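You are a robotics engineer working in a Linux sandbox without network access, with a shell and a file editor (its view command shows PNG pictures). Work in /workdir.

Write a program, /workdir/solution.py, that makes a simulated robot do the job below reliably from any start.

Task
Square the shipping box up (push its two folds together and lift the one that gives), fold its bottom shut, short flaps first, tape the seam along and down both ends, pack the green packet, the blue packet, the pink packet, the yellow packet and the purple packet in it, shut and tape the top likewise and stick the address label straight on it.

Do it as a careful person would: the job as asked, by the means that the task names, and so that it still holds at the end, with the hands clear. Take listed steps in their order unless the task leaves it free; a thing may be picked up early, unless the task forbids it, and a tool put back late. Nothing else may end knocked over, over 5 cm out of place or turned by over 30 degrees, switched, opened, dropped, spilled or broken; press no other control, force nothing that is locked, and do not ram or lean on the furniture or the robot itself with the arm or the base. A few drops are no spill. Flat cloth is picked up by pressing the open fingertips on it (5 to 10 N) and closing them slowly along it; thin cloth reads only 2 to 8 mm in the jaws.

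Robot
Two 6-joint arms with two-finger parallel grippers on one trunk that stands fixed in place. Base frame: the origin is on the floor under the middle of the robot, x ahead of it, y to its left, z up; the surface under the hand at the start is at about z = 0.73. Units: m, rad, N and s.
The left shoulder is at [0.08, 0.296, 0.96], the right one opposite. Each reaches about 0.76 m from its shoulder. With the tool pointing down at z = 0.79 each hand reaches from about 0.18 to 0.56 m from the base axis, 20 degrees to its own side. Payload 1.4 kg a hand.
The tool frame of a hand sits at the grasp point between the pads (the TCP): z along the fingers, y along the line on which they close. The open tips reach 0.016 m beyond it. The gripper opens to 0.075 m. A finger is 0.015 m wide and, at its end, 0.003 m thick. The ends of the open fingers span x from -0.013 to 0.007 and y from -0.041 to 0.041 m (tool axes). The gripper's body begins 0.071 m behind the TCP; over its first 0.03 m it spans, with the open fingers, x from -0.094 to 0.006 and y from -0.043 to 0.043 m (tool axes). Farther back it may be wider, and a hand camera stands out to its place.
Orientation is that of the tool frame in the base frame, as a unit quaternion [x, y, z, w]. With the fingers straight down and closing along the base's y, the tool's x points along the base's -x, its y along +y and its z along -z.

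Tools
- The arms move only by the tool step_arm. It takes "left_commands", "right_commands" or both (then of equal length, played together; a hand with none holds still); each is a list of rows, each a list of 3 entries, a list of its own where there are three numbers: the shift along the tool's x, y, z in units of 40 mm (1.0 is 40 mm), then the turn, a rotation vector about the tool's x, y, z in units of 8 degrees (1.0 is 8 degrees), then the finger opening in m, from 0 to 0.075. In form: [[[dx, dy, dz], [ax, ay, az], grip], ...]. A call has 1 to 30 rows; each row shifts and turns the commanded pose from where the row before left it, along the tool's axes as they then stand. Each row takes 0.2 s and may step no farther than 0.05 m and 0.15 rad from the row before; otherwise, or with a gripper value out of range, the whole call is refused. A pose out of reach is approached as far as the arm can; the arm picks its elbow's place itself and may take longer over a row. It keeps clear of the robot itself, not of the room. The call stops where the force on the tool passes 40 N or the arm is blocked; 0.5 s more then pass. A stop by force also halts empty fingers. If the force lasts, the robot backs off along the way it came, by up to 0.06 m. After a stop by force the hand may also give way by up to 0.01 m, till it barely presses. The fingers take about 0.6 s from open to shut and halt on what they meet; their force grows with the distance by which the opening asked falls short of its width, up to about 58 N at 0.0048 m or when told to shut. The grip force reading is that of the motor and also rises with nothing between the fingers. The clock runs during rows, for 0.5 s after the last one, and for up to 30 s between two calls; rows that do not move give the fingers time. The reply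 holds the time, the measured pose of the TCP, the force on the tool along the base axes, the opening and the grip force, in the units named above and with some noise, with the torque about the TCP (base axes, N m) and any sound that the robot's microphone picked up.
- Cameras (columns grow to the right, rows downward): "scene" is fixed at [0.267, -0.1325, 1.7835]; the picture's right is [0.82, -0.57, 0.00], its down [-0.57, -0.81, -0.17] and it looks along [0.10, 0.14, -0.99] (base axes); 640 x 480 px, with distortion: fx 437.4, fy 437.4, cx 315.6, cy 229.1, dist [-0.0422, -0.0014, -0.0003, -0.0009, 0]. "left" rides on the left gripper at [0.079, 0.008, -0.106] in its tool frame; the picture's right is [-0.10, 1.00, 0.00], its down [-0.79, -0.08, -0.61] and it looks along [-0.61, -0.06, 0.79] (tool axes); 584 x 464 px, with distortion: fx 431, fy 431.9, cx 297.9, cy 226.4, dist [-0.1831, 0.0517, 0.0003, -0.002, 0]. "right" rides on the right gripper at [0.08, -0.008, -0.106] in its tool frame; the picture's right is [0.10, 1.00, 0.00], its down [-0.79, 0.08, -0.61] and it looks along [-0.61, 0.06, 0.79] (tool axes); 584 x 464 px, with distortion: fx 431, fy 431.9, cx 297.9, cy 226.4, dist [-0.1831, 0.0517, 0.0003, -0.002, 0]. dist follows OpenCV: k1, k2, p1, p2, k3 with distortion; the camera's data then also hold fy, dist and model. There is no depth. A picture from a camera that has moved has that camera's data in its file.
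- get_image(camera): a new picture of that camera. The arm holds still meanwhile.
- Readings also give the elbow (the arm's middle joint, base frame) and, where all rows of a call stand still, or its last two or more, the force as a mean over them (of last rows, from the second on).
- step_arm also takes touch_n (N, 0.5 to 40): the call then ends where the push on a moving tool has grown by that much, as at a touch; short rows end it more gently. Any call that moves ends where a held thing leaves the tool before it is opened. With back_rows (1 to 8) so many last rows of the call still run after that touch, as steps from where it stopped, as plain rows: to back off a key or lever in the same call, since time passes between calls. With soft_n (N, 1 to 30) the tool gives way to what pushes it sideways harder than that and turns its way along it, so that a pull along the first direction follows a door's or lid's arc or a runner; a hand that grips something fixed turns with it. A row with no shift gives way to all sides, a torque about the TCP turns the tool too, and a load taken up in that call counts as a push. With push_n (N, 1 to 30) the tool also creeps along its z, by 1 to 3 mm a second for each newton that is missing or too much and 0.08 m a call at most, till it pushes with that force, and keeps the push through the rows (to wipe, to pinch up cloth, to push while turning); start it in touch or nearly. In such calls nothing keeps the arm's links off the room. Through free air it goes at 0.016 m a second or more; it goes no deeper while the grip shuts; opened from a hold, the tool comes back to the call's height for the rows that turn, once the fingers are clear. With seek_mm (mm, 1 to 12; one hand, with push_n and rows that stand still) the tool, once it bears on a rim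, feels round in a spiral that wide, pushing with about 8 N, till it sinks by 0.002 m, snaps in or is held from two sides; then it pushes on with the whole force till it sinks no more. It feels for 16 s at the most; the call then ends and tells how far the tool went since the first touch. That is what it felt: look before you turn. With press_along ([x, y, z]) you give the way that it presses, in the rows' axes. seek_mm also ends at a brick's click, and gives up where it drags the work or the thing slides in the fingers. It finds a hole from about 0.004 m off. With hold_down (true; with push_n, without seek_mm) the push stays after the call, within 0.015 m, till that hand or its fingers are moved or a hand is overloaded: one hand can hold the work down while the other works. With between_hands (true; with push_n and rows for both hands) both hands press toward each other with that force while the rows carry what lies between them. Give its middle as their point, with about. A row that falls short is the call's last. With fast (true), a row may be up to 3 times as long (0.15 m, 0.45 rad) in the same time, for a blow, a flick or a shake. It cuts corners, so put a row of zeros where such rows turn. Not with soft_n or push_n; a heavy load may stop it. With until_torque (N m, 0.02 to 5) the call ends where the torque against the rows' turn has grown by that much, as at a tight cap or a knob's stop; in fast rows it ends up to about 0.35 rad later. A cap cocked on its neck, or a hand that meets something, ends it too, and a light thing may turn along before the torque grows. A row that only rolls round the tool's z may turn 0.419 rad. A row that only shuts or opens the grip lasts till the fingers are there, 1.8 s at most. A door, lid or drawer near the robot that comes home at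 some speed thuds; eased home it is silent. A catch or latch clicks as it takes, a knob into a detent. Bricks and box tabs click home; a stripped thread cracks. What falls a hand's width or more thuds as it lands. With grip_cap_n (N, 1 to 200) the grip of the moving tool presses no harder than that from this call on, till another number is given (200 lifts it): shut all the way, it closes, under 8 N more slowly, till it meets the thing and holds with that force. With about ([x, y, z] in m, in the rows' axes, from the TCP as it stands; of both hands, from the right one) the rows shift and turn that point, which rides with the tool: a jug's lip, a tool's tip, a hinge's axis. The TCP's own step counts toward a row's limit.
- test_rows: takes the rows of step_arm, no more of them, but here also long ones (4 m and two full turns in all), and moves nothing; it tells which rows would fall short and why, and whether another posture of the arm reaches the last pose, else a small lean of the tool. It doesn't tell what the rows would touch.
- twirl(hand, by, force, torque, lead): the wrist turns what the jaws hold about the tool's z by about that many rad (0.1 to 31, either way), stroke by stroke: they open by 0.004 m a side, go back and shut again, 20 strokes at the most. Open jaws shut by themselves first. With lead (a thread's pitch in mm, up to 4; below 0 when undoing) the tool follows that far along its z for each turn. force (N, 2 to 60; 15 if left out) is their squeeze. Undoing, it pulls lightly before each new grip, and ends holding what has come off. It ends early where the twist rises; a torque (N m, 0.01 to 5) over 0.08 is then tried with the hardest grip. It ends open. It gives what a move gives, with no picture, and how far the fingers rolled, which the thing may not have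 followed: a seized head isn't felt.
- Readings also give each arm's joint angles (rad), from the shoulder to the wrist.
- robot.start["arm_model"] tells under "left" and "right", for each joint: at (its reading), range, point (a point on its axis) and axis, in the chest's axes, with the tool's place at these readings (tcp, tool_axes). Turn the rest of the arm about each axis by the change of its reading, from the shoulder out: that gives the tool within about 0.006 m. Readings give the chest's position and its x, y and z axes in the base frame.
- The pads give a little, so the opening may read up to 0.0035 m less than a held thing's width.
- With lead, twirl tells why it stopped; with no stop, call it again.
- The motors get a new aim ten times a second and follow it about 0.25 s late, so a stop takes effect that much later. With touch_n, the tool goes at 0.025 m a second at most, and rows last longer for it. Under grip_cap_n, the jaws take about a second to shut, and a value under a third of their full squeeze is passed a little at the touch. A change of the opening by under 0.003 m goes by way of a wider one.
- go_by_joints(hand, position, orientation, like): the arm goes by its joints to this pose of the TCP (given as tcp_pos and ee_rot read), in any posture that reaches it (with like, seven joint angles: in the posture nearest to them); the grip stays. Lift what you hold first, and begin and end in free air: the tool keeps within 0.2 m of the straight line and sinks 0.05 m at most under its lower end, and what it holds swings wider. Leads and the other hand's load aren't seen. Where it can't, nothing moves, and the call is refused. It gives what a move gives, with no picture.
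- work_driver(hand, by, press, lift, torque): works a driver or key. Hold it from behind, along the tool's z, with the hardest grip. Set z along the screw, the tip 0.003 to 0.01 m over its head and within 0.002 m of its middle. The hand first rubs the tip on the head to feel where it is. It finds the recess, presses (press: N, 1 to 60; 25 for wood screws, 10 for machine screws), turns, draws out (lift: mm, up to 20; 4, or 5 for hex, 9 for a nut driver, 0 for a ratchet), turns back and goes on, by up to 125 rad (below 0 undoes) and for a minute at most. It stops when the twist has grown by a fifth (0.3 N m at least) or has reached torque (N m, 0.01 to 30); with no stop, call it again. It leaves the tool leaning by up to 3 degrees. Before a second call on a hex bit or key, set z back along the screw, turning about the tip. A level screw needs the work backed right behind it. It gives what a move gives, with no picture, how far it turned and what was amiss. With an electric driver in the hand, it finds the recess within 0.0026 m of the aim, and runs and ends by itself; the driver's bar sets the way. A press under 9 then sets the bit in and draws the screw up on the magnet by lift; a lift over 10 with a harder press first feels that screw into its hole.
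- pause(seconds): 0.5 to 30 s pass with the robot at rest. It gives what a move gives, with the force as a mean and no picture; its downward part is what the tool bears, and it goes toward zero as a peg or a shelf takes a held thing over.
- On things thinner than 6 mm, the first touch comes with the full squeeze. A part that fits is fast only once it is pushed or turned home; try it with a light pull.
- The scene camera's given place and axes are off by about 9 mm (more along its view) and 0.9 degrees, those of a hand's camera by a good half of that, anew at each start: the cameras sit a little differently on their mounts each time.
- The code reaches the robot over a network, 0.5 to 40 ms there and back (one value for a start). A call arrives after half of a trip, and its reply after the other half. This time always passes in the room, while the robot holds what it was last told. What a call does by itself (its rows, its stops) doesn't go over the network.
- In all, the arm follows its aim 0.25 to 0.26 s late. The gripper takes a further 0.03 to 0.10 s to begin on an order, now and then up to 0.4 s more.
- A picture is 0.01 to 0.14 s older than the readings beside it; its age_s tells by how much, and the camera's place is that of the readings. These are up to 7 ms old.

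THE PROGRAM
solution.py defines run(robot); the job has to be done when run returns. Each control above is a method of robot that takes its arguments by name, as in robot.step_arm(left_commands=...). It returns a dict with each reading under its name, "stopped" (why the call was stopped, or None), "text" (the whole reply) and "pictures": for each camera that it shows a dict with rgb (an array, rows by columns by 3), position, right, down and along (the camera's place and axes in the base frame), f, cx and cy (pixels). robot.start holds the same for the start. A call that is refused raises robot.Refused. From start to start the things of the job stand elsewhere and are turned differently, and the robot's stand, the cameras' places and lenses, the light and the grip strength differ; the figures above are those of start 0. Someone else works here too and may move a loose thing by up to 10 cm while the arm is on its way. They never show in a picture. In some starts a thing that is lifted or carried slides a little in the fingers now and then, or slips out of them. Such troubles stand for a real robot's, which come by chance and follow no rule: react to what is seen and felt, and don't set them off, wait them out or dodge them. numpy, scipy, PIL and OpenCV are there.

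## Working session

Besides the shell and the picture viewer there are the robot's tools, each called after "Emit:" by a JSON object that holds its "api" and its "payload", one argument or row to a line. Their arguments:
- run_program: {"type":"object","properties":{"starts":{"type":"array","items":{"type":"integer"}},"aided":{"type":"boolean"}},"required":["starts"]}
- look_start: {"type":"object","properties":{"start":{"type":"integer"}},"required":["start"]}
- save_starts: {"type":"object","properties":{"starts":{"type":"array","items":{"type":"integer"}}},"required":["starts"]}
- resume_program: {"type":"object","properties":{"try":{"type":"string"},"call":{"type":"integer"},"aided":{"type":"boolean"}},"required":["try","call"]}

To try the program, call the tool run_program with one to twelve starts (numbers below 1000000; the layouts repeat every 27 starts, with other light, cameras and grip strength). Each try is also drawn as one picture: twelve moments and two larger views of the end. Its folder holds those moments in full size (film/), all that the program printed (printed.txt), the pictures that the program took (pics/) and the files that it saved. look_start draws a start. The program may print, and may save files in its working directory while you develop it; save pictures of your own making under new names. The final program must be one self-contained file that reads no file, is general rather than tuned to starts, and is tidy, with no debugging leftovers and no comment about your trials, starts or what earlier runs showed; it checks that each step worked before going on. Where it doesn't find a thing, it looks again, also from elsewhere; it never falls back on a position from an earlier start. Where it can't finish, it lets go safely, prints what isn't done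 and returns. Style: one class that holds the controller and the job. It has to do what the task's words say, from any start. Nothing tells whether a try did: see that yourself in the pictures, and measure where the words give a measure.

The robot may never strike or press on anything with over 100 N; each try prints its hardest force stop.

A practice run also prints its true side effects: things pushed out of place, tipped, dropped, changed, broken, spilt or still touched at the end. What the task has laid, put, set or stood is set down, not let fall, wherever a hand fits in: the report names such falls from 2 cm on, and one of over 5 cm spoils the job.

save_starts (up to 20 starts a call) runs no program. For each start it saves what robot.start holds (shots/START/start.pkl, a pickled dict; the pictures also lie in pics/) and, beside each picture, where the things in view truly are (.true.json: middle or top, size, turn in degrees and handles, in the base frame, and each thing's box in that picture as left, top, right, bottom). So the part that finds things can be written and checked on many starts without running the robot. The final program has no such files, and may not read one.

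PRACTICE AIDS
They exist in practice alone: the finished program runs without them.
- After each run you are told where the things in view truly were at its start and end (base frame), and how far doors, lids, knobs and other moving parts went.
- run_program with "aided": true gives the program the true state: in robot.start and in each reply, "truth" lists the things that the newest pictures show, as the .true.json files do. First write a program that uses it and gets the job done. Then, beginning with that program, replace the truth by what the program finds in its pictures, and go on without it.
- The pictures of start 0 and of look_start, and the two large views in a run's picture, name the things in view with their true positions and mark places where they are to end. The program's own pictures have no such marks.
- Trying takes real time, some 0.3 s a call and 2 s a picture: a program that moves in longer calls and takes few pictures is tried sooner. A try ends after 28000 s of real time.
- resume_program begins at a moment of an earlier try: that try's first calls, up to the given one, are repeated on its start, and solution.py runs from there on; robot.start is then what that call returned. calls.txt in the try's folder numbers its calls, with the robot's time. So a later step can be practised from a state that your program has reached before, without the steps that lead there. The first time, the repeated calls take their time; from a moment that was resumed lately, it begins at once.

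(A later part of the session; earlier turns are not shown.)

```bash
cd /workdir && cat src/25_room* src/80_job*
```

```text
    # ---------------------------------------------------------------- clearance

    @staticmethod
    @lru_cache(maxsize=None)
    def hand_shape(opening):
        """Balls on a gripper and its camera, in the tool frame: x, y, z, radius and the room that each wants at work."""
        points = []
        for z in (0.015, 0.005, -0.005, -0.02, -0.04, -0.055):
            back = np.interp(-z, [-0.015, 0, 0.02, 0.04, 0.055], [0.006, 0.019, 0.038, 0.06, 0.092])
            thick = np.interp(-z, [-0.015, 0, 0.02, 0.04, 0.055], [0.002, 0.005, 0.012, 0.022, 0.028])
            points += [(x, s * (opening / 2 + y), z) for x in np.linspace(0.005, -back, 2 + int(back / 0.025))
                       for s in (1, -1) for y in (0, thick)]
        wide = max(0.047, opening / 2 + 0.028)
        points += [(x, y, z) for x in np.linspace(0.006, -0.094, 5) for y in np.linspace(-wide, wide, 5) for z in (-0.064, -0.09)]
        points += [(x, y, z) for x in (0.06, 0.08, 0.1) for y in (-0.025, 0, 0.025) for z in (-0.1, -0.122, -0.145)]
        balls = [(*point, 0.0) for point in points] + [(x, 0, -0.125, 0.01) for x in (0.0, 0.02, 0.04)]
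        balls = np.array(balls + [(-0.045, 0, z, 0.032) for z in (-0.11, -0.13, -0.15, -0.17, -0.2)])
        return np.c_[balls, np.minimum(BERTH, 0.17 * (0.008 - balls[:, 2]))]

    def body(self, hand, q, opening=None, laden=True):
        """The balls of an arm, its gripper and its cargo in the base frame."""
        tcp, rot, points, spins = self.forward(hand, q + self.offset[hand])
        balls = np.vstack([self.hand_shape(round(self.grip[hand] if opening is None else opening, 3))] + [self.cargo[hand]] * laden)
        balls[:, :3] = tcp + balls[:, :3] @ rot.T
        shares, fore = np.linspace(0, 1, 7)[:, None], points[3] - points[2]
        knee = points[2] + 0.057 * fore - 0.231 * cross(spins[2], fore)
        links = np.vstack([points[1] + (points[2] - points[1]) * shares[3:], knee + (points[3] - knee) * shares, points[4],
                           (points[2] + knee) / 2 + spins[2] * [[0.025], [-0.025]],
                           (points[2] + 2 * knee + points[3]) / 4 + spins[2] * [[0.028], [-0.028]]])
        motor = points[[4, 4, 3]] + SIDE[hand] * spins[4] * [[0.035], [0.07], [0.045]]
        return np.vstack([balls, np.c_[links, np.full((len(links), 2), [0.04, BERTH])], np.c_[motor, np.full((3, 2), [0.033, BERTH])]])

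    def as_aimed(self, hand, way, opening):
        """The balls of an arm at a waypoint as the robot reckons them: by the aims of its motors."""
        q = self.inverse(hand, *way[:2])
        jac, load = self.wrench_map(hand, q)
        return self.body(hand, q + jac @ (way.push + load) / STIFFNESS - self.offset[hand], opening, False)

    def solids(self, box=None, but=()):
        """Everything solid; the box may be given in another state."""
        box, but = box or self.box, [*but, *self.holding.values()]
        found = self.fixed + [block for name, pose in self.things.items() if name not in but for block in placed(SOLIDS[name], *pose)]
        if "box" not in but and box:
            found += self.panels(box) + [block for name, (centre, rot) in self.packed.items() if name not in but
                                         for block in placed(SOLIDS[name], box.centre + box.rot @ centre, box.rot @ rot)]
        return found

    def blocks(self, box=None, but=()):
        return stack(self.solids(box, but))

    @staticmethod
    def gaps(points, blocks):
        """Signed distance of each point from the nearest block."""
        centres, rots, halves = blocks
        normals = rots.transpose(2, 0, 1)
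        beyond = np.abs(normals @ points.T - (normals * centres).sum(2, keepdims=True)) - halves.T[..., None]
        return (np.sqrt((np.maximum(beyond, 0) ** 2).sum(0)) + np.minimum(beyond.max(0), 0)).min(0)

    def room(self, balls, blocks, other=None, at_work=True):
        """The least share of its wanted room that any ball has from blocks, and from the other arm's balls."""
        want = balls[:, 4] if at_work else np.full(len(balls), BERTH)
        share = ((self.gaps(balls[:, :3], blocks) - balls[:, 3])[want > 0] / want[want > 0]).min()
        apart = np.inf if other is None else ((cdist(balls[:, :3], other[:, :3]) - other[:, 3]).min(1) - balls[:, 3]).min()
        return np.array([share, apart / (2 * BERTH)])

    def rate(self, hand, route, scenes, others=None, floor=-np.inf):
        """How much room a route leaves, to things and to the joints' ends; the route and its joint readings."""
        path = self.inverse(hand, np.array([way.place for way in route]), np.array([way.rot for way in route]))
        score = min(1.5, self.slack(path) / 0.12)
        for k in np.argsort(self.roominess[:len(route)]):
            if score <= floor:
                break
            self.roominess[k] = self.room(self.body(hand, path[k], route[k].opening), scenes[k], others and others[k]).min()
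            score = min(score, self.roominess[k])
        return score, route, path

    def clearance(self, blocks, but):
        """The share of their wanted room that blocks on the table have from the things around them."""
        return self.gaps(self.edge_points(blocks, 0.025)[0], stack(self.solids(but=but)[1:])).min() / BERTH

    def box_room(self, states, but=()):
        """The share of its wanted room that the box has in the last of some states; on the way it may keep the room it has."""
        shares = [min(self.clearance(self.panels(box), ["box", *but]), (box.centre[0] - self.edge - 0.05) / BERTH) for box in states]
        return min(shares[-1], min(shares) + max(0.5, 1.1 - shares[0]))

    def best_of(self, judge, low, high, first=None, tries=300, enough=1.0, cost=0.0):
        """Search between low and high for the values that a judge rates highest. It may give up on values below a floor.

        Each value may have a cost per unit by which it differs from the first guess.
        """
        low, high = np.array(low, float), np.array(high, float)
        first = (low + high) / 2 if first is None else np.clip(first, low, high)
        best = []
        for i in range(tries):
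            if i == 0:
                guess = first
            elif i < tries / 4:
                guess = self.random.uniform(low, high)
            else:
                parent = best[self.random.integers(len(best) if i < 0.75 * tries else 1)].values
                guess = np.clip(parent + (high - low) * self.random.normal(0, 0.15 - 0.13 * i / tries, len(low)), low, high)
            price = np.sum(cost * np.abs(guess - first))
            floor = best[4].score + price if i > 4 else -np.inf
            if floor < enough:
                score, route, path = judge(floor, *guess)
                best = sorted(best + [Choice(min(score, enough) - price, route, path, guess)], key=lambda choice: -choice.score)[:5]
            if best[0].score >= enough:
                break
        return best[0]

    def choose(self, hand, make, low, high, scenes=None, others=None, **search):
        """The roomiest route that make() builds from values between low and high."""
        scenes = scenes or [self.blocks()] * 20
        return self.best_of(lambda floor, *values: self.rate(hand, make(*values), scenes, others, floor), low, high, **search)

    def find_spot(self, room, plan, low, high, first):
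        """Values for a place of the box that has room and suits the arms: the score, the values and the routes that plan() finds."""
        best, cost = (-np.inf, None, None), 0.5 / np.subtract(high, low)
        for count in range(10):
            wish = first + (self.random.uniform(low, high) - first) * min(1.0, count / 4)
            values = self.best_of(lambda floor, *values: (room(*values), None, None), low, high, wish, 80, cost=cost).values
            if room(*values) > best[0]:
                choices = plan(*values)
                score = min(room(*values), *(choice.score for choice in choices.values()))
                best = max(best, (score, values, choices), key=lambda found: found[0])
            if best[0] > 0.85 - 0.03 * count:
                break
        return best

    @contextmanager
    def supposing(self, box, with_gun=False):
        """For planning: take the box to be in some state, and the gun to be in the left hand."""
        kept = self.box, self.gun_hold, dict(self.holding), dict(self.load), dict(self.cargo)
        self.box = box
        if with_gun and not self.holding["left"]:
            self.hold_gun(*self.gun_grasp(BACKWARD_LEAN, True))
        try:
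            yield
        finally:
            self.box, self.gun_hold, self.holding, self.load, self.cargo = kept

    def find_way(self, hand, goal, openings, apart):
        """Joint readings that lead to a goal round whatever is in the way, keeping so much room from the other arm."""
        scene, other = self.blocks(), self.body(OTHER[hand], self.goal[OTHER[hand]])
        reach = np.array([1.0, 1.0, 0.9, 0.6, 0.5, 0.3])

        def room(q):
            return np.min([self.room(self.body(hand, q, gap), scene, other, False) for gap in openings], 0) / [1.5, apart]

        def nearby(q, spread):
            return np.clip(q + self.random.normal(0, spread, 6) / reach, self.low + 0.1, self.high - 0.1)

        def back_out(q):
            branch = [q]
            while room(branch[-1]).min() < 1 and len(branch) < 12:
                branch.append(max([branch[-1]] + [nearby(branch[-1], 0.012) for _ in range(25)], key=lambda q: np.minimum(room(q), 1.1).sum()))
            return branch

        trees = [[back_out(q)] for q in (self.goal[hand], goal)]
        marks = np.array(trees[0][0] + trees[1][0])
        tight, wanted = np.array([room(q) for q in marks]) - 0.1, 1.0

        def free(a, b):
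            count = int(np.linalg.norm((b - a) * reach) / 0.03) + 1
            for share in self.random.permutation(count) + 1:
                q = a + (b - a) * share / count
                if (room(q) < np.minimum(wanted, (tight + 3.3 * np.linalg.norm((marks - q) * reach, axis=1)[:, None]).min(0))).any():
                    return False
            return True

        def length(path):
            return np.linalg.norm(np.diff(path, axis=0) * reach, axis=1).sum()

        path = trees[0][0] + trees[1][0][::-1] if free(trees[0][0][-1], trees[1][0][-1]) else None
        for i in range(3000):
            if path:
                break
            grown, far, wanted = trees[i % 2], trees[1 - i % 2], np.interp(i, [400, 2400], [1.0, 0.6])
            centre = grown[self.random.integers(len(grown))][-1] if i % 3 else (grown[0][-1] + far[0][-1]) / 2
            q = nearby(centre, self.random.uniform(0.03, 0.4))
            branch = min(grown, key=lambda branch: length([branch[-1], q]))
            if free(branch[-1], q):
                grown.append(branch + [q])
                meet = min(far, key=lambda branch: length([branch[-1], q]))
                if free(q, meet[-1]):
                    path = (grown[-1] + meet[::-1])[::1 if i % 2 == 0 else -1]
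        if not path:
            raise Setback("no free way for the %s arm" % hand)
        for i in range(30 + 5 * len(path)):
            if len(path) == 2:
                break
            k = self.random.integers(1, len(path) - 1)
            between = path[k - 1] + (path[k + 1] - path[k - 1]) * self.random.uniform()
            moved = path[k] + (between - path[k]) * self.random.uniform(0.1, 0.7) * (self.random.uniform(size=6) < 0.6)
            if free(path[k - 1], path[k + 1]):
                del path[k]
            elif length([path[k - 1], moved, path[k + 1]]) < length(path[k - 1:k + 2]) and free(path[k - 1], moved) \
                    and free(moved, path[k + 1]):
                path[k] = moved
        return path[1:]

    def travel(self, hand, goal, opening=None, speed=0.2):
        """Go to joint readings through free air. If the robot finds the way too near its other arm, take a wider one."""
        opening = self.grip[hand] if opening is None else opening
        if np.abs(goal - self.goal[hand]).max() < 1e-3 and opening == self.grip[hand]:
            return
        for apart in (1.8, 2.2, 2.8, 3.4):
            self.resync()
            path = self.find_way(hand, goal, {self.grip[hand], opening}, apart)
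            self.grip[hand] = opening
            with suppress(Halted):
                return self.swing(speed, **{hand: path})
        raise Setback("the %s arm can't get there" % hand)

    def approach(self, name, **choices):
        """Bring one hand or both to the starts of their routes, see that the thing they go for is still there, and aim anew."""
        self.check(min(choice.score for choice in choices.values()) > 0, "there is no room to get at the " + NAMES[name])
        hand, choice = next(iter(choices.items()))
        other, path = self.body(OTHER[hand], self.goal[OTHER[hand]]), choice.path[:1 if len(choices) > 1 else None]
        if min(self.room(self.body(hand, q), stack(FIXED), other)[1] for q in path) < 2.5:
            self.park(OTHER[hand])
        for hand, choice in choices.items():
            self.travel(hand, choice.path[0], choice.route[0].opening)
        before = self.pose_of(name)
        self.confirm(name, hand)
        centre, change = self.pose_of(name)[0], self.pose_of(name)[1] @ before[1].T
        for choice in choices.values():
            choice.route[:] = [way._replace(place=centre + change @ (way.place - before[0]), rot=change @ way.rot) for way in choice.route]

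    @staticmethod
    def check(condition, trouble):
        if not condition:
            raise Setback(trouble)


    # ---------------------------------------------------------------- the job

    def recover(self, keep_hold=False):
        """Take the strain off the arms, draw them back and clear them. The right hand may keep its hold on the flaps."""
        if not keep_hold or self.hold_down and np.linalg.norm(self.pose("right")[0] - self.hold_down.place) > 0.03:
            self.hold_down = None
        with suppress(Setback):
            self.send({hand: [(self.joints(hand), 0.0 if self.holding[hand] else np.clip(self.state[hand + "_finger_gap"] + 0.008, 0.02, OPEN),
                               np.zeros(6))] * 5 for hand in self.free_hands()}, grip_cap_n=200)
        for hand, name in self.holding.items():
            if name in self.things and self.state[hand + "_finger_gap"] < 0.01:
                self.things[name] = np.r_[self.tips(hand)[:2], HEIGHTS[name]], self.things[name][1]
                self.lost.add(name)
                self.let_go(hand)
        for hand in self.free_hands():
            if np.abs(self.goal[hand] - PARK).max() > 0.1:
                with suppress(Setback):
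                    self.back_off(hand)
        if self.springy and not self.hold_down:
            self.box, self.springy = self.with_flaps(LONG, SPRUNG), False
        self.clear_hands()

    def clear_hands(self):
        """Put down what the hands hold, and park them."""
        for hand in sorted(HANDS, key=lambda hand: self.holding[hand] is not None):
            if self.holding[hand] == "gun":
                self.lay_gun(*self.things["gun"])
            elif self.holding[hand] in PACKETS:
                self.set_down(hand, self.way_back)
            self.park(hand)

    def attempt(self, title, step):
        """Carry out a step; after a setback, recover and try it again. Returns whether it worked."""
        for count in range(TRIES):
            try:
                if count:
                    self.recover(keep_hold=count != 4)
                step()
                return True
            except Exception as trouble:
                print("%s: %s" % (title, trouble))
        with suppress(Exception):
            self.recover()
        return False

    def work(self):
        steps = [("finding the things", self.get_bearings), ("squaring the box", self.stand_on_top),
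                 ("sealing the bottom", self.seal), ("laying the tape gun down", self.clear_hands), ("turning the box over", self.turn_over),
                 *(("packing the " + NAMES[name], partial(self.pack, name)) for name in PACKETS),
                 ("sealing the top", self.seal), ("laying the tape gun down", self.clear_hands), ("sticking the label", self.label_box)]
        while steps and self.attempt(*steps[0]):
            del steps[0]
        if self.gun_home and not self.attempt("putting the gun back", self.return_gun):
            steps.append(("putting the gun back", None))
        self.attempt("clearing the hands", self.park)
        print("Not done: " + ", ".join(title for title, _ in steps) if steps else "The box is packed, taped and labelled.")


def run(robot):
    BoxPacker(robot).work()
```

```bash
cd /workdir && cat src/35_see* src/40_box* src/42_find*
```

```text
    # ---------------------------------------------------------------- finding outlines

    @staticmethod
    def sample(image, pixels):
        pixels = pixels.astype(np.float32)
        return cv2.remap(image, pixels[..., 0], pixels[..., 1], cv2.INTER_LINEAR)

    def plan(self, view, image, height):
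        """An image of a view as it falls on a level plane."""
        return self.sample(image, self.project(view, np.stack(np.broadcast_arrays(PLAN_X[:, None], PLAN_Y, height), -1)))

    @staticmethod
    def colours(view):
        """For each pixel the logarithms of red and of blue over green, and of blue."""
        if "colours" not in view:
            logs = np.log(cv2.GaussianBlur(view["rgb"].astype(np.float32), (0, 0), 0.7) + 5)
            view["colours"] = np.dstack([logs[..., ::2] - logs[..., 1:2], logs[..., 2]])
        return view["colours"]

    def table_grey(self, views):
        """The commonest greyish colour on the table in a camera's views."""
        middle = (np.abs(PLAN_X - 0.5) < 0.22)[:, None] & (np.abs(PLAN_Y - 0.17) < 0.42)
        seen = np.vstack([self.plan(view, self.colours(view), TABLE)[middle & (self.plan(view, view["clear"], TABLE) == 255)]
                          for view in views])
        grey = np.array([0.05, -0.02])
        for radius in (0.15, 0.1, 0.06, 0.04):
            grey = np.median(seen[np.linalg.norm(seen[:, :2] - grey[:2], axis=1) < radius], 0)
        return grey.astype(np.float32)

    def likeness(self, view, name):
        """How much each pixel looks like a thing, from 0 to 1."""
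        colours = self.colours(view) - self.grey[view["name"]]
        if name == "label":
            return np.clip(0.35 + colours[..., 2] / 0.8, 0, 1)
        size = np.hypot(*HUES[name])
        u, v = np.float32(HUES[name] / size)
        along, off = colours[..., 0] * u + colours[..., 1] * v, np.abs(colours[..., 0] * v - colours[..., 1] * u)
        return np.float32(np.clip(1.5 * along / size - 0.5, 0, 1) * np.clip(2 - off / (0.02 + 0.17 * np.abs(along)), 0, 1))

    @staticmethod
    def cover(view, blocks, height):
        """The cells of a plan that blocks cover in a view."""
        cells, eye = np.zeros((len(PLAN_X), len(PLAN_Y)), np.uint8), view["place"]
        for centre, rot, half in blocks:
            corners = centre + (CORNERS * half) @ rot.T - eye
            flat = eye + corners * (height - eye[2]) / np.minimum(corners[:, 2:], -0.01)
            polygon = np.round((flat[:, 1::-1] - [PLAN_Y[0], PLAN_X[0]]) / CELL * 8).astype(np.int32)
            cv2.fillConvexPoly(cells, cv2.convexHull(polygon), 1, shift=3)
        return cells

    def in_sight(self, view, hiders, height):
        """The cells of a plan that neither the robot nor anything higher hides."""
        higher = [block for block in hiders if block[0][2] + np.abs(block[1][2]) @ block[2] > height + 0.01]
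        return np.float32((self.plan(view, view["clear"], height) == 255) & (self.cover(view, higher, height) == 0))

    def search(self, name, view, shape, guess, turns, reach, hiders):
        """Where near a guess (x, y, yaw) a shape best covers the thing's colour: the score, the share in sight and the place."""
        height = np.mean([centre[2] for centre, _, _ in shape(*guess)])
        known = self.in_sight(view, hiders, height)
        seen = self.plan(view, self.likeness(view, name), height) * known
        for turns, reach, doubt in ((turns, reach + CELL, 0.0), (np.arange(-9, 10, 3), 0.03, 0.004))[:1 + bool(reach)]:
            found = []
            near = (np.hypot(PLAN_X[:, None] - guess[0], PLAN_Y - guess[1]) <= reach).astype(np.uint8)
            row, column = int((guess[0] - PLAN_X[0]) / CELL), int((guess[1] - PLAN_Y[0]) / CELL)
            for turned in turns:
                inside = self.cover(view, shape(guess[0], guess[1], guess[2] + turned), height)
                ring = cv2.dilate(inside, np.ones((7, 7), np.uint8)) - inside
                ring[row, column] |= 1 - inside[row, column]
                left, top, width, depth = cv2.boundingRect(inside + ring)
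                window = np.s_[top:top + depth, left:left + width]
                total = partial(cv2.filter2D, ddepth=-1, anchor=(column - left, row - top), borderType=cv2.BORDER_CONSTANT)
                scores = total(seen - 0.35 * known, kernel=np.float32(inside[window])) - total(seen, kernel=np.float32(ring[window]))
                _, score, _, (k, i) = cv2.minMaxLoc(scores, near)
                found.append((score / (0.65 * inside.sum() + 1) - doubt * abs(turned),
                              (guess[0] + (i - row) * CELL, guess[1] + (k - column) * CELL, guess[2] + turned)))
            score, guess = max(found)
        inside = self.cover(view, shape(*guess), height)
        return score, (known * inside).sum() / max(inside.sum(), 1), np.array(guess)

    @staticmethod
    def first_hit(eye, points, blocks):
        """How far along the way from the eye to each point the nearest block begins; infinite where there is none."""
        centres, rots, halves = blocks
        start, way = (eye - centres)[:, None] @ rots, (points - eye) @ rots + 1e-12
        ends = np.array([(sign * halves[:, None] - start) / way for sign in (1, -1)])
        enter, leave = ends.min(0).max(-1), ends.max(0).min(-1)
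        return np.where((enter < leave) & (leave > 0), enter, np.inf).min(0)

    @staticmethod
    def edge_points(blocks, spacing=0.007):
        """Points along the edges of blocks, and the edges' directions."""
        points, directions = [], []
        for centre, rot, half in blocks:
            for axis in range(3):
                count = int(2 * half[axis] / spacing + 0.5)
                shares = np.eye(3)[axis] * ((2 * np.arange(count) + 1) / max(count, 1))[:, None]
                points.append(centre + ((CORNERS[CORNERS[:, axis] < 0, None] + shares) * half).reshape(-1, 3) @ rot.T)
                directions.append(np.tile(rot[:, axis], (4 * count, 1)))
        return np.vstack(points), np.vstack(directions)

    def find_edges(self, name, view, points, directions, blocks, hiders, reach):
        """Of the points on the outline in a view: their indices, the outward directions, and how far out the true edge lies."""
        eye, sides = view["place"], cross(directions, points - view["place"])
        sides /= np.linalg.norm(sides, axis=1)[:, None]
        covered = [np.isfinite(self.first_hit(eye, points + sides * offset, blocks)) for offset in (-0.0002, 0.0002)]
        sides *= np.where(covered[0], 1, -1)[:, None]
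        index = np.flatnonzero(covered[0] != covered[1])
        step = np.linalg.norm(points.mean(0) - eye) / self.lens[view["name"]][0][0, 0] / 2
        offsets = step * np.arange(-int(reach / step) - 7, int(reach / step) + 8)
        if len(index):
            index = index[np.isinf(self.first_hit(eye, points[index] + sides[index] * 0.004, blocks))]
        if len(index):
            index = index[(self.first_hit(eye, points[index], hiders) > 0.99) & (
                self.sample(view["clear"], self.project(view, points[index, None] + sides[index, None] * offsets[::4, None])) == 255).all(1)]
        if not len(index):
            return index, sides[index], np.zeros(0), np.zeros(0)
        pixels = self.project(view, points[index, None] + sides[index, None] * offsets[:, None])
        sums = np.cumsum(self.sample(self.likeness(view, name), pixels), 1)
        within = (sums[:, 5:-5] - sums[:, :-10]) / 5
        drop = np.maximum(within - (sums[:, 10:] - sums[:, 5:-5]) / 5, 0)
        rgb = self.sample(view["rgb"].astype(np.float32), pixels)
        slope = np.linalg.norm(rgb[:, 7:-3] - rgb[:, 4:-6], axis=2)
        merit = (drop + 0.1 * within) * slope * np.exp(-0.5 * (offsets[5:-5] / reach) ** 2)
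        best, rows = np.clip(merit.argmax(1), 1, merit.shape[1] - 2), np.arange(len(index))
        before, peak, after = (slope[rows, best + k] for k in (-1, 0, 1))
        nudge = np.clip((after - before) / np.maximum(2 * (2 * peak - before - after), 1e-3), -1, 1)
        weights = np.maximum(np.clip(4 * drop[rows, best] - 0.6, 0, 1), 0.5 * within[rows, best] * (peak > 25))
        return index, sides[index], offsets[best + 5] + step * (0.5 + nudge), weights

    def fit(self, name, views, shape, guess, spread, hiders):
        """Adjust the values of a shape till its outline lies on the thing's edges. Returns them and the share that does."""
        values, spread = np.array(guess, float), np.array(spread, float)
        for reach in (0.016, 0.011, 0.007, 0.005, 0.004):
            blocks = shape(*values)
            points, directions = self.edge_points(blocks)
            moves = np.stack([self.edge_points(shape(*values + step))[0] - points for step in np.diag(spread) / 100], -1) * 100
            index, sides, offsets, weights = (np.concatenate(part) for part in zip(
                *[self.find_edges(name, view, points, directions, stack(blocks), stack(hiders), reach) for view in views]))
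            jac, step = np.einsum("ni,nik->nk", sides, moves[index]), np.zeros(len(values))
            for scale in np.array([1.0, 0.6, 0.4, 0.3, 0.3]) * reach:
                trust = weights / (1 + ((offsets - jac @ step) / scale) ** 2) ** 2 / 0.003 ** 2
                step = np.linalg.solve(jac.T * trust @ jac + np.eye(len(step)), jac.T * trust @ offsets + (guess - values) / spread)
            values = values + step * spread
        return values, (weights * (np.abs(offsets - jac @ step) < 0.0025)).sum() / max(len(index), 20)

    # ---------------------------------------------------------------- the box's shape

    @staticmethod
    def panels(box):
        """Blocks of the four walls, the bottom's flaps and the top's. Axes: along the crease, away from it, outward."""
        lean = np.array([-np.cos(np.radians(box.skew)), np.sin(np.radians(box.skew)), 0])
        side = np.array([lean[1], -lean[0], 0])
        along, outward = np.array([lean, -lean, X, -X]), np.array([side, -side, -Y, Y])
        middle = np.array([X * LENGTH, -X * LENGTH, -lean * WIDTH, lean * WIDTH]) / 2 + outward * CARD / 2
        span = np.array([WIDTH, WIDTH, LENGTH, LENGTH]) / 2
        blocks = [(middle[i], np.column_stack([along[i], Z, outward[i]]), (span[i], HALF_HEIGHT[i], CARD / 2)) for i in range(4)]
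        for end, up in enumerate((-Z, Z)):
            for i, angle in enumerate(np.radians(box.flaps[end])):
                away, face = up * np.cos(angle) - outward[i] * np.sin(angle), outward[i] * np.cos(angle) + up * np.sin(angle)
                blocks.append((middle[i] + up * HALF_HEIGHT[i] + away * FLAP / 2, np.column_stack([along[i], away, face]),
                               (span[i] - 0.003, FLAP / 2, CARD / 2)))
        return [(box.centre + box.rot @ centre, box.rot @ rot, np.array(half)) for centre, rot, half in blocks]

    def set_on_table(self, box, lift=0.0):
        """The same box with its lowest corner on the table, or so far above it."""
        lowest = min(centre[2] - np.abs(rot[2]) @ half for centre, rot, half in self.panels(box))
        return box._replace(centre=box.centre + Z * (TABLE + lift - lowest))

    def lying_box(self, x, y, yaw, skew=2):
        """The open box on its front wall, with its bottom toward the robot."""
        return self.set_on_table(Box(np.array([x, y, 0.0]), about(Z, yaw) @ np.column_stack([Y, Z, X]), skew, np.zeros((2, 4))))

    def slid(self, x, y, swing, shares=(0, 0.25, 0.5, 0.75, 1)):
        """States of the box as it slides to a place, swinging round."""
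        box = self.box
        return [box._replace(centre=box.centre + ([x, y, box.centre[2]] - box.centre) * share, rot=about(Z, swing * share) @ box.rot)
                for share in shares]

    def side_for(self, hand, pair):
        """Of two facing walls or flaps, the one on that hand's side."""
        return max(pair, key=lambda index: SIDE[hand] * self.panels(self.box)[index][0][1])

    def upper_end(self):
        return int(self.box.rot[2, 2] > 0)

    def upper_flap(self, box, index):
        return self.panels(box)[4 + 4 * self.upper_end() + index]

    def flap_angle(self, pair):
        return self.box.flaps[self.upper_end(), pair[0]]

    def with_flaps(self, pair, angle):
        """The box with a pair of its upper flaps at an angle."""
        flaps = self.box.flaps.copy()
        flaps[self.upper_end(), pair] = angle
        return self.box._replace(flaps=flaps)

    def seam(self):
        """The middle of the box's upper face, and axes along the seam (away and to the left), across it and up."""
        along = self.box.rot[:, 0] * np.sign(self.box.rot[:, 0] @ [1, 1, 0])
        return self.box.centre + Z * (HALF_HEIGHT[2] + CARD / 2), about(Z, heading(along))

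    def inside(self, along, across, height):
        middle, frame = self.seam()
        return np.r_[middle[:2], FLOOR] + frame @ [along, across, height]

    # ---------------------------------------------------------------- finding the things

    def get_bearings(self):
        """Calibrate the arms and the cameras, and find the box, the table's edge and the things on it."""
        self.fixed, self.box, self.things = list(FIXED), None, {}
        views, points = self.calibrate()
        self.grey = {name: self.table_grey([view for view in views if view["name"] == name]) for name in self.lens}
        rot, shift = self.level(views)
        self.shift_frame(rot, shift, views)
        self.fixed.append(self.find_leaflet(points @ rot.T + shift))
        for name in ("label", "gun", *PACKETS):
            anywhere = np.array([PLAN_X.mean(), PLAN_Y.mean(), HEIGHTS[name]]), UPRIGHT
            found = self.locate(name, views[:1], anywhere, 1.0)
            found = self.locate(name, views, found.pose, 0.01, 1) if found.sure else self.locate(name, views, anywhere, 1.0)
            self.check(found.sure, "the %s isn't in sight" % NAMES[name])
            self.things[name] = found.pose
        self.gun_home, self.edge = self.things["gun"], self.find_table_edge(views[0])
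        self.fixed.append((np.array([self.edge - 0.23, 0.77, 0.5]), UPRIGHT, np.array([0.2, 0.3, 0.47])))  # furniture beside the robot

    def level(self, views):
        """Find the flat box, and tilt the frame till the box lies level on the table. Returns the turn and the shift."""
        score, _, guess = self.search("box", views[0], lambda *values: self.panels(self.lying_box(*values)),
                                      (PLAN_X.mean(), PLAN_Y.mean(), 0), range(-45, 46, 10), 0.4, self.fixed)
        box = self.lying_box(*guess)
        values, share = self.fit("box", views, lambda *values: self.panels(box._replace(
            centre=box.centre + values[:3], rot=turn(values[3:]) @ box.rot)), np.zeros(6), [0.02] * 3 + [0.05] * 3, self.fixed)
        self.check(score > 0.5 and share > 0.5, "the flat box isn't in sight")
        rot = turn(values[3:] * [-1, -1, 0])
        self.box = self.lying_box(*guess[:2] + values[:2], guess[2] + np.degrees(values[5]))
        return rot, self.box.centre - rot @ (box.centre + values[:3])

    def find_leaflet(self, points):
        """The leaflet that leans behind the work, as a wide wall through the features on it."""
        points, best = points[(points[:, 0] > self.box.centre[0] + 0.15) & (points[:, 2] > TABLE + 0.04) & (points[:, 1] > -0.12)], []
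        for _ in range(300 * (len(points) > 8)):
            a, b, c = points[self.random.choice(len(points), 3, replace=False)]
            normal = unit(cross(b - a, c - a) + 1e-9)
            on = points[np.abs((points - a) @ normal) < 0.004]
            if abs(normal[0]) > 0.6 and len(on) > len(best):
                best = on
        self.check(len(best) >= 8, "the leaflet isn't in sight")
        normal = np.linalg.svd(best - best.mean(0))[2][2]
        rot = axes(Z - normal * normal[2], Y - normal * normal[1])
        foot = best.mean(0) - rot[:, 2] * (best[:, 2].mean() - TABLE) / rot[2, 2]
        return foot + rot @ [0.003, 0, 0.17], rot, np.array([0.003, 0.33, 0.17])

    def find_table_edge(self, view):
        """How far ahead the table begins: the farthest long line with something darker on its near side."""
        known = self.in_sight(view, self.solids(), TABLE) * (self.cover(view, self.panels(self.box), TABLE) == 0)
        bright, columns = self.plan(view, self.colours(view)[..., 2], TABLE), np.flatnonzero(np.abs(PLAN_Y - 0.2) < 0.38)
        steps = np.where(np.minimum(known[3:], known[:-3]) > 0, np.minimum(bright[3:] - bright[:-3], 0.3), 0.0)
        lines = [(steps[np.round(row + slope * (columns - columns.mean())).astype(int), columns].mean(), PLAN_X[row + 2])
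                 for row in range(15, int((self.box.centre[0] - PLAN_X[0]) / CELL)) for slope in np.linspace(-0.07, 0.07, 15)]
        return max([x for strength, x in lines if strength > max(0.06, 0.9 * max(lines)[0])], default=0.2)

    def locate(self, name, views, expected, reach, searched=None):
        """Search some of the views within reach of an expected pose, or state of the box, and fit the outline in all."""
        hiders, most = self.solids(but=[name]), {"box": 30, "gun": 180}.get(name, 90) * (reach > 0.02)
        spread = [0.01, 0.01, 8, 8][:4 if name == "box" and not expected.flaps.any() and expected.skew > 20 else 3]

        def pose(x, y, yaw, skewed=0.0):
            centre, rot = np.array([x, y, expected[0][2]]), about(Z, yaw) @ expected[1]
            return self.set_on_table(Box(centre, rot, expected.skew + skewed, expected.flaps)) if name == "box" else (centre, rot)

        def shape(*values):
            return self.panels(pose(*values)) if name == "box" else placed(OUTLINES[name], *pose(*values))

        score, seen, place = max((self.search(name, view, shape, (*expected[0][:2], 0), range(-most, most + 1, 12), reach, hiders)
                                  for view in views[:searched]), key=lambda found: found[0] + 0.3 * found[1])
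        values, share = self.fit(name, views, shape, [*place, 0][:len(spread)], spread, hiders)
        merit = score / max(seen, 0.25) + 2 * share
        sure = seen > 0.25 and score > 0.05 * seen and (share > 0.5 and merit > 1.35 or share > 0.42 and merit > 1.7)
        return Sighting(sure, merit, seen, pose(*values))

    def pose_of(self, name):
        return self.box if name == "box" else self.things[name]

    def landings(self, name):
        """The ways in which a thing may lie on the table at its last place: a packet also on its side or its end."""
        centre, rot = self.things[name]
        if name not in PACKETS:
            return [(np.r_[centre[:2], HEIGHTS[name]], rot)]
        return [(np.r_[centre[:2], TABLE + np.abs(lying[2]) @ PACKETS[name] / 2], lying) for lying in (UPRIGHT, about(X, 90), about(Y, 90))]

    def follow(self, name, views, tolerance):
        """Look for a thing where it is expected, then all round. Notes its pose if that is off by more than a tolerance.

        Returns the share of it that is in sight, and whether it has moved or gone.
        """
        states = [self.box, *self.maybe] if name == "box" else [self.things[name]]
        found = Sighting(False, -np.inf, 0.0, None)
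        for guesses, reach in ((states, 0.0), (states, 0.01), (states, 0.15) if name == "box" else (self.landings(name), 0.5)):
            found = max([found] + [self.locate(name, views, guess, reach) for guess in guesses], key=lambda found: found[:2])
            if reach or found.merit > 2:
                if found.sure or found.seen < 0.5 and name not in self.lost:
                    break
                self.lost.add(name)
        if not found.sure or name != "box" and found.seen < 0.45 and np.linalg.norm(found.pose[0] - states[0][0]) > 0.025:
            return 0.0, name in self.lost
        self.lost.discard(name)
        turned = np.linalg.norm(turn_of(found.pose[1] @ states[0][1].T))
        off = np.linalg.norm(found.pose[0] - states[0][0]) + turned * (0.1 if name in ("box", "gun") else 0.03)
        if off > (0.012 if found.seen < 0.6 and (tolerance or name != "box") else tolerance):
            if name == "box":
                self.box = found.pose
            else:
                self.things[name] = found.pose
        return found.seen, bool(off > 0.025)

    def survey(self, name, views, tolerance):
        """Follow a thing in some views and the others in the first. Returns its share in sight, and which have moved."""
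        seen, moved = self.follow(name, views, tolerance)
        others = [other for other in ("box", *self.things) if other != name and other not in self.holding.values()]
        return seen, [name] * moved + [other for other in others if self.follow(other, views[:1], 0.007)[1] and other not in self.lost]

    def take_stock(self, name="box"):
        """Bring the poses up to date. Till the wanted thing is well in sight, the arms make way and then look for themselves."""
        for count, hand in enumerate((None, None) + self.free_hands() * 3):
            if count == 1:
                self.park()
            around = self.pose_of(name)[0] + self.random.normal(0, 0.012 * count, 3) * [1, 1, 0]
            views = [self.look("scene")] + (self.peek(hand, around) if hand else [])
            if self.survey(name, views, 0.0)[0] > (0.3 if count else 0.8 if self.maybe else 0.6):
                self.maybe = []
                return
        raise Setback("the %s isn't in sight" % NAMES[name])

    def confirm(self, name, hand):
        """See that things are where they were; a small one is also looked at from the hand that goes for it."""
        views = [self.look(camera) for camera in (["scene"] if name == "box" else ["scene", hand])]
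        moved = self.survey(name, views, 0.004 if name == "box" else 0.0)[1] if self.alarms < 3 else []
        self.alarms = self.alarms + 1 if moved else 0
        self.check(not moved, "not where it was: " + ", ".join(moved))

    def peek(self, hand, point, nearest=0.22):
        """A picture of a point from a hand, if it finds a place from which the point shows above its fingers."""
        self.park(OTHER[hand])
        scene, (eye, lens), other = self.blocks(), self.mount[hand], self.body(OTHER[hand], self.goal[OTHER[hand]])
        ahead = heading(point - ARM_ROOT * [1, SIDE[hand], 1])

        def judge(floor, yaw, pitch, roll, distance):
            sight = about(Z, yaw) @ about(Y, 90 + pitch) @ about(Z, roll)
            place, tool = point - sight[:, 2] * distance, sight @ about(X, -13) @ lens.T
            hidden = self.first_hit(place, (point + 0.1 * (place - point))[None], scene)[0] < 1
            score, route, path = self.rate(hand, [Way(place - tool @ eye, tool, self.grip[hand])], [scene], [other], floor)
            return score - hidden, route, path

        choice = self.best_of(judge, [ahead - 45, 35, -180, nearest], [ahead + 45, 85, 180, nearest + 0.15], enough=1.4)
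        if choice.score < 0.7:
            return []
        self.travel(hand, choice.path[0])
        return [self.look(hand)]

    def park(self, *hands):
        """Move some hands, or both, out of the way, unless they are holding the flaps."""
        for hand in sorted(set(hands or HANDS) & set(self.free_hands()), key=lambda hand: -self.pose(hand)[0][2]):
            self.travel(hand, PARK)
```

```bash
cd /workdir && cat src/55_flaps* src/65_tape*
```

```text
    # ---------------------------------------------------------------- flaps

    def fold_tracks(self, pair, onward):
        """States of the box as two facing flaps fold together, and for each hand the point of its flap and the push on it.

        The pushes cancel. They trail the flaps' turn, so that the flap that stands more upright bears the greater moment.
        """
        angles = np.maximum((0, 0, 14, 30, 48, *onward), self.flap_angle(pair))
        states, reach = [self.with_flaps(pair, angle) for angle in angles], REACH[pair[0]]
        tracks = {hand: [] for hand in HANDS}
        for k, (state, angle) in enumerate(zip(states, angles)):
            for hand in HANDS:
                centre, rot, half = self.upper_flap(state, self.side_for(hand, pair))
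                push = rot @ [0, np.interp(angle, [0, 30, 60, 100], [0.1, 0.5, 0.5, 0.0]), -1] * np.interp(angle, *CREASE) * (k > 1)
                tracks[hand].append((centre + rot @ [0, reach - FLAP / 2, 0.003 if k else 0.025], push * 2 * half[0] / reach))
        return states, tracks

    def bend(self, hand, pair):
        """How far a flap is folded, by the place of the fingertips on it."""
        centre, rot, _ = self.upper_flap(self.with_flaps(pair, 0), self.side_for(hand, pair))
        _, up, outward = (self.tips(hand) - centre) @ rot + Y * FLAP / 2
        return np.degrees(np.arctan2(-outward, up))

    def plan_fold(self, hand, pair, states, track, others):
        """A route on which the shut fingertips follow a track on their flap."""
        outward = self.panels(self.box)[self.side_for(hand, pair)][1][:, 2]
        along = cross(Z, outward)
        angles = np.array([state.flaps[self.upper_end(), pair[0]] for state in states])

        def route(spin, twist, *leans):
            inward, sideways = np.interp(angles, [0, 92, 145], leans[:3]), np.interp(angles, [0, 92, 145], leans[3:])
            return [touch(point, about(outward, sideways[k]) @ about(along, inward[k]) @ axes(-Z, along)
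                          @ about(Z, spin + twist * angles[k] / angles[-1]), 0.0, push) for k, (point, push) in enumerate(track)]

        scenes, plans = [self.blocks(state) for state in states], []
        for spin in (165, 90, 150, 0, -90):
            plans.append(self.choose(hand, route, [spin - 45, -40, 40, 10, -15, -45, -45, -30], [spin + 45, 40, 70, 60, 40, 45, 45, 30],
                                     scenes, others, first=[spin, 0, 52, 40, 18, 0, 0, 0], tries=250))
            if plans[-1].score > 0.85:
                break
        return max(plans, key=lambda plan: plan.score)

    def plan_short(self):
        """Routes for both hands; the first keeps to its own side of the box."""
        states, tracks = self.fold_tracks(SHORT, (72, 92, (92 + OVERFOLD) / 2, OVERFOLD))
        middle, frame = self.seam()
        fence = np.array([(*middle + frame @ [0.016, b, h], 0, 0) for b in np.arange(-0.08, 0.09, 0.02) for h in np.arange(0, 0.2, 0.02)])
        right = self.plan_fold("right", SHORT, states, tracks["right"], [fence] * len(states))
        return dict(right=right, left=self.plan_fold("left", SHORT, states, tracks["left"], [self.body("right", q, 0.0) for q in right.path]))

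    def fold_short(self):
        """Fold both short flaps and hold them far down inside till they stay."""
        self.take_stock()
        if self.flap_angle(SHORT) >= 90 or self.flap_angle(LONG) > 25:
            return
        choices = self.bring_box([0.32, 0.04, 68], [0.41, 0.22, 100], (0.36, 0.11, 82), lambda: 1.0, self.plan_short)
        self.approach("box", **choices)
        routes, hold = {hand: choice.route for hand, choice in choices.items()}, 15 if self.flap_angle(SHORT) else 10
        self.move(0.07, **{hand: route[1:] for hand, route in routes.items()})
        bends = [self.bend(hand, SHORT) for hand in HANDS]
        bent = min(bends) > OVERFOLD - 14
        if bent:
            self.state = self.robot.pause(seconds=hold)
        self.box = self.with_flaps(SHORT, 90)._replace(skew=90) if bent else self.with_flaps(SHORT, 0.5 * min(bends))
        self.move(0.1, **{hand: [way._replace(push=np.zeros(3)) for way in route[-2:3:-1] + route[:1] * (hold > 10)]
                          for hand, route in routes.items()})
        self.check(bent, "the short flaps don't go down")
        self.take_stock()

    def astride(self, point, slant, pitch, push=np.zeros(3), opening=0.0, tilt=0.0):
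        """The right hand with its right fingertip on a point and the other, raised by a tilt, toward the far side of the seam."""
        tool = self.seam()[1] @ about(Z, slant) @ about(X, tilt) @ about(Y, 90 + pitch)
        return touch(point + tool[:, 1] * opening / 2, tool, opening, np.r_[push, cross(tool @ [0, -opening / 2, 0.015], push)])

    def plan_long(self):
        """Routes for both hands; the right one ends with its fingers spread on both flaps, clear of the tape's start.

        Fingertips stick on card, so the hand tilts to lift the one that travels as the fingers spread.
        """
        states, tracks = self.fold_tracks(LONG, (68, 90, 90, 90, 90))
        along = self.seam()[1][:, 0]
        shares = [state.flaps[self.upper_end(), LONG[0]] / 90 for state in states]
        openings, tilts = [0.0] * (len(states) - 2) + [SPREAD] * 2, [0] * (len(states) - 3) + [10, 10, 0]

        def route(shift, slant, pitch, first_slant, first_pitch):
            return [self.astride(point + along * shift, np.interp(share, [0, 1], [first_slant, slant]),
                                 np.interp(share, [0, 1], [first_pitch, pitch]), push * (1 + 0.015 * tilt), opening, tilt)
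                    for (point, push), share, opening, tilt in zip(tracks["right"], shares, openings, tilts)]

        right = self.plan_beside(slice(6), route, [0.0, 42, 42, 55, 10], [0.08, 54, 75, 90, 25], [self.blocks(state) for state in states],
                                 first=[0.05, 50, 62, 65, 18], tries=400, cost=np.array([1, 0.003, 0.008, 0, 0]))
        left = self.plan_fold("left", LONG, states, [(point + along * right.values[0], push) for point, push in tracks["left"]],
                              [self.body("right", q, opening) for q, opening in zip(right.path, openings)])
        return dict(right=right, left=left)

    def fold_long(self, choices):
        """Fold both long flaps and leave the right hand holding them. They catch on short flaps that have sprung back."""
        self.approach("box", **choices)
        left, right = choices["left"].route, choices["right"].route
        self.move(0.06, left=left[1:5], right=right[1:5])
        caught = min(self.bend(hand, LONG) for hand in HANDS) < 25
        if caught or min(np.linalg.norm(self.effort(hand)) for hand in HANDS) < 3:
            self.box = self.with_flaps(SHORT, 65)
            self.maybe = [self.with_flaps(LONG, angle) for angle in (16, 33, SPRUNG)]
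            self.move(0.08, **{hand: choice.route[1::-1] if caught else Way(self.pose(hand)[0] + Z * 0.06, self.pose(hand)[1])
                               for hand, choice in choices.items()})
            raise Setback("the long flaps catch on the short ones")
        self.box, self.springy = self.with_flaps([*SHORT, *LONG], 90), self.flap_angle(LONG) < 90
        self.move(0.06, left=left[5:7], right=right[5:7])
        self.check(min(self.bend(hand, LONG) for hand in HANDS) > 75, "the long flaps don't shut")
        hold = self.bear_down("right", right[-1], HOLD_PRESS)
        self.move(0.06, right=[Way(*(a + (b - a) * share for a, b in zip(*right[7:9]))) for share in np.minimum(np.arange(8) / 5, 1)] + [hold])
        self.hold_down = hold
        self.back_off("left")

    # ---------------------------------------------------------------- taping

    def roller_way(self, along, height, tilt, normal=0.0, force=0.0):
        """The gun, nose down and tilted, with its roller on a point of the box; the surface's normal is turned from upright."""
        middle, frame = self.seam()
        outward = frame @ about(Y, normal) @ Z
        rot = frame @ about(Z, self.veer * np.clip(along / END, 0, 1)) @ about(Y, -tilt) @ np.column_stack([-Z, -X, Y])
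        return self.gun_way(middle + frame @ [along, 0, height] + outward * ROLLER_RADIUS, rot, ROLLER, -outward * force)

    def tape_route(self):
        """The gun's poses from the near wall over the top to the far wall, the cut and the way back."""
        tail = TAILS[self.upper_end()]
        return [self.roller_way(*place) for place in (
            (-END - 0.014, 0.05, 0, -90), (-END - 0.014, -tail, 0, -90), (-END, -tail, 0, -90, WALL_PRESS), (-END, 0.014, 0, -90),
            *((along, 0, tilt, 0, TOP_PRESS) for along, tilt in ((0.03 - END, 0), (-0.06, 0), (0, -10), (0.06, -25), (0.085, LAST_TILT))),
            (END + 0.018, 0.01, LAST_TILT), (END, -tail, LAST_TILT, 90, WALL_PRESS),
            (END + 0.02, -tail, CUT_TILT, 90), (END + 0.02, 0.015, CUT_TILT, 90))]

    def tape_room(self):
        """How much room the gun and its arm would have to tape the box where it stands."""
        with self.supposing(self.with_flaps([*SHORT, *LONG], 90), True):
            route = self.tape_route()
            return self.rate("left", route, [self.blocks()] * len(route))[0]

    def plan_beside(self, part, make, low, high, scenes, **search):
        """The right hand's best route to a hold beside a part of the gun's track; it has to seem free to the robot as well."""
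        with self.supposing(self.box, True):
            track = self.tape_route()[part]
            sweep = np.vstack([self.body("left", self.inverse("left", *way[:2]), 0.022) for way in track])
            aimed = np.vstack([self.as_aimed("left", way, 0.022) for way in track])

        def judge(floor, *values):
            score, route, path = self.rate("right", make(*values), scenes, [None] * (len(scenes) - 1) + [sweep], floor)
            if score > floor:
                holding = self.as_aimed("right", self.bear_down("right", route[-1], HOLD_PRESS), route[-1].opening)
                score = min(score, 1.3 * self.room(holding, scenes[-1], aimed)[1])
            return score, route, path

        return self.best_of(judge, low, high, **search)

    def plan_hold(self):
        """A way for the right hand to hold the box down while the gun passes."""
        middle, frame = self.seam()

        def route(along, *angles):
            return [self.astride(middle + frame @ [along, -0.062, height], *angles) for height in (0.025, 0.002)]

        return self.plan_beside(slice(5, None), route, [-0.04, 40, 30], [0.03, 110, 70],
                                [self.blocks(self.with_flaps([*SHORT, *LONG], 90))] * 2, first=[-0.03, 85, 35])

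    def roller(self):
        """Where the roller's axle is, along the seam, across it and above it."""
        (middle, frame), (centre, rot) = self.seam(), self.gun_pose()
        return (centre + rot @ ROLLER - middle) @ frame

    def roll_tape(self, speed, *places):
        """Roll through places on the box. Returns what was heard: tape rips off the roll, and a strip ends with a snap."""
        self.sounds = []
        self.move(speed, left=[self.roller_way(*place) for place in places])
        return self.sounds

    def tape_seam(self):
        """Roll the tape up the near wall, along the seam and down the far wall, and cut it. The right hand holds the box.

        Under pressure the roller would jump at the box's edges and leave gaps, so it is lifted round them.
        """
        self.travel("left", self.posture("left", *self.tape_route()[0][:2]), speed=0.15)
        self.sight_gun(0.0)
        self.check(self.find_veer() > 0.15, "the gun has slid in the jaws")
        tail, hold = TAILS[self.upper_end()], self.plan_hold()
        self.move(0.08, left=self.tape_route()[:2])
        near = self.roll_tape(0.03, (-END, -tail, 0, -90), (-END, -tail, 0, -90, WALL_PRESS))
        near += self.roll_tape(0.03, (-END, -0.017, 0, -90, WALL_PRESS))
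        wall = self.roller()[0] + ROLLER_RADIUS
        top = self.roll_tape(0.05, (wall, -0.017, 0, -90), (wall - 0.002, 0.014, 0, -90), (wall + 0.014, 0.002, 0))
        top += self.roll_tape(0.04, (wall + 0.014, 0, 0), (wall + 0.014, 0, 0, 0, TOP_PRESS))
        self.check(self.roller()[2] > -0.005, "the roller didn't get onto the box")
        with suppress(Halted):  # the robot may stop the gun short of its other arm
            self.roll_tape(0.05, (-0.06, 0, 0, 0, TOP_PRESS))
        top += self.sounds
        self.check("rip" in top, "the tape doesn't take")
        self.springy, self.hold_down = False, None
        self.resync()
        self.sight_gun(0.007)
        top += self.roll_tape(0.05, (max(self.roller()[0], -0.06) if self.push["left"].any() else self.roller()[0], 0, 0, 0, TOP_PRESS))
        level = self.roller()[2] - ROLLER_RADIUS
        place, tool = self.target("right")
        self.move(0.12, right=[Way(place, tool), Way(place + Z * 0.02, tool), hold.route[0], self.bear_down("right", hold.route[1], HOLD_PRESS)])
        top += self.roll_tape(0.05, (0, 0, -10, 0, TOP_PRESS), (0.06, 0, -25, 0, TOP_PRESS), (0.085, 0, LAST_TILT, 0, TOP_PRESS))
        last = END - 0.012 - (self.roller()[0] - 0.085)
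        top += self.roll_tape(0.03, (last, 0, LAST_TILT, 0, TOP_PRESS))
        far = self.roll_tape(0.05, (last, level, LAST_TILT), (END + 0.018, level, LAST_TILT), (END + 0.004, level - 0.014, LAST_TILT, 90))
        far += self.roll_tape(0.04, (END, level - 0.014, LAST_TILT, 90), (END, level - 0.014, LAST_TILT, 90, WALL_PRESS))
        self.check(self.roller()[2] < level + 0.005, "the roller didn't get over the far edge")
        far += self.roll_tape(0.03, (END, -tail, LAST_TILT, 90, WALL_PRESS))
        cut = self.roll_tape(0.04, (END, -tail, CUT_TILT, 90, 2.0))
        self.move(0.08, left=self.tape_route()[-2:])
        self.move(0.12, right=hold.route[::-1])
        self.check("rip" in near and "rip" in far + cut and top.count("rip") >= 6 and "snap" not in top + far, "the tape has a gap")
        self.check(self.sight_gun(0.007) < 0.02, "the tape has run off the seam")

    def ready_gun(self):
        self.stow_gun(self.box.centre[1] + 0.32)
        self.check(self.ready_grasp().score > 0.2, "the gun doesn't lie ready")

    def find_veer(self):
        """Let the gun veer as far as its reach needs. Returns the room that it then has."""
        rooms = {}
        for self.veer in (0, 3, 6, 9):
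            rooms[self.veer] = min(self.tape_room(), 0.8)
        self.veer = max(rooms, key=rooms.get)
        return rooms[self.veer]

    def aim_tape(self):
        """See where the box has got to under the hand that holds it, and that the gun can follow its seam."""
        views = self.peek("left", self.seam()[0] + Z * 0.005, 0.3)
        self.check(self.follow("box", views + [self.look("scene")], 0.0)[0] > 0.25, "the box isn't in sight")
        if self.find_veer() < 0.3:
            self.hold_down = None
            raise Setback("the seam is out of the gun's reach")

    def seal(self):
        """Shut the long flaps of the upper end over the short ones and tape them."""
        if not self.hold_down:
            self.veer = 0
            self.fold_short()
            choices = self.bring_box([0.3, 0.03, 15], [0.47, 0.22, 50], ((0.37, 0.06, 29), (0.425, 0.08, 32))[self.upper_end()],
                                     lambda: min(self.tape_room(), self.label_room() if self.upper_end() else np.inf),
                                     lambda: dict(self.plan_long(), hold=self.plan_hold()))
            self.ready_gun()
            self.fold_long({hand: choices[hand] for hand in ("right", "left")})
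        self.aim_tape()
        self.ready_gun()
        self.take_gun(self.ready_grasp())
        self.tape_seam()
```

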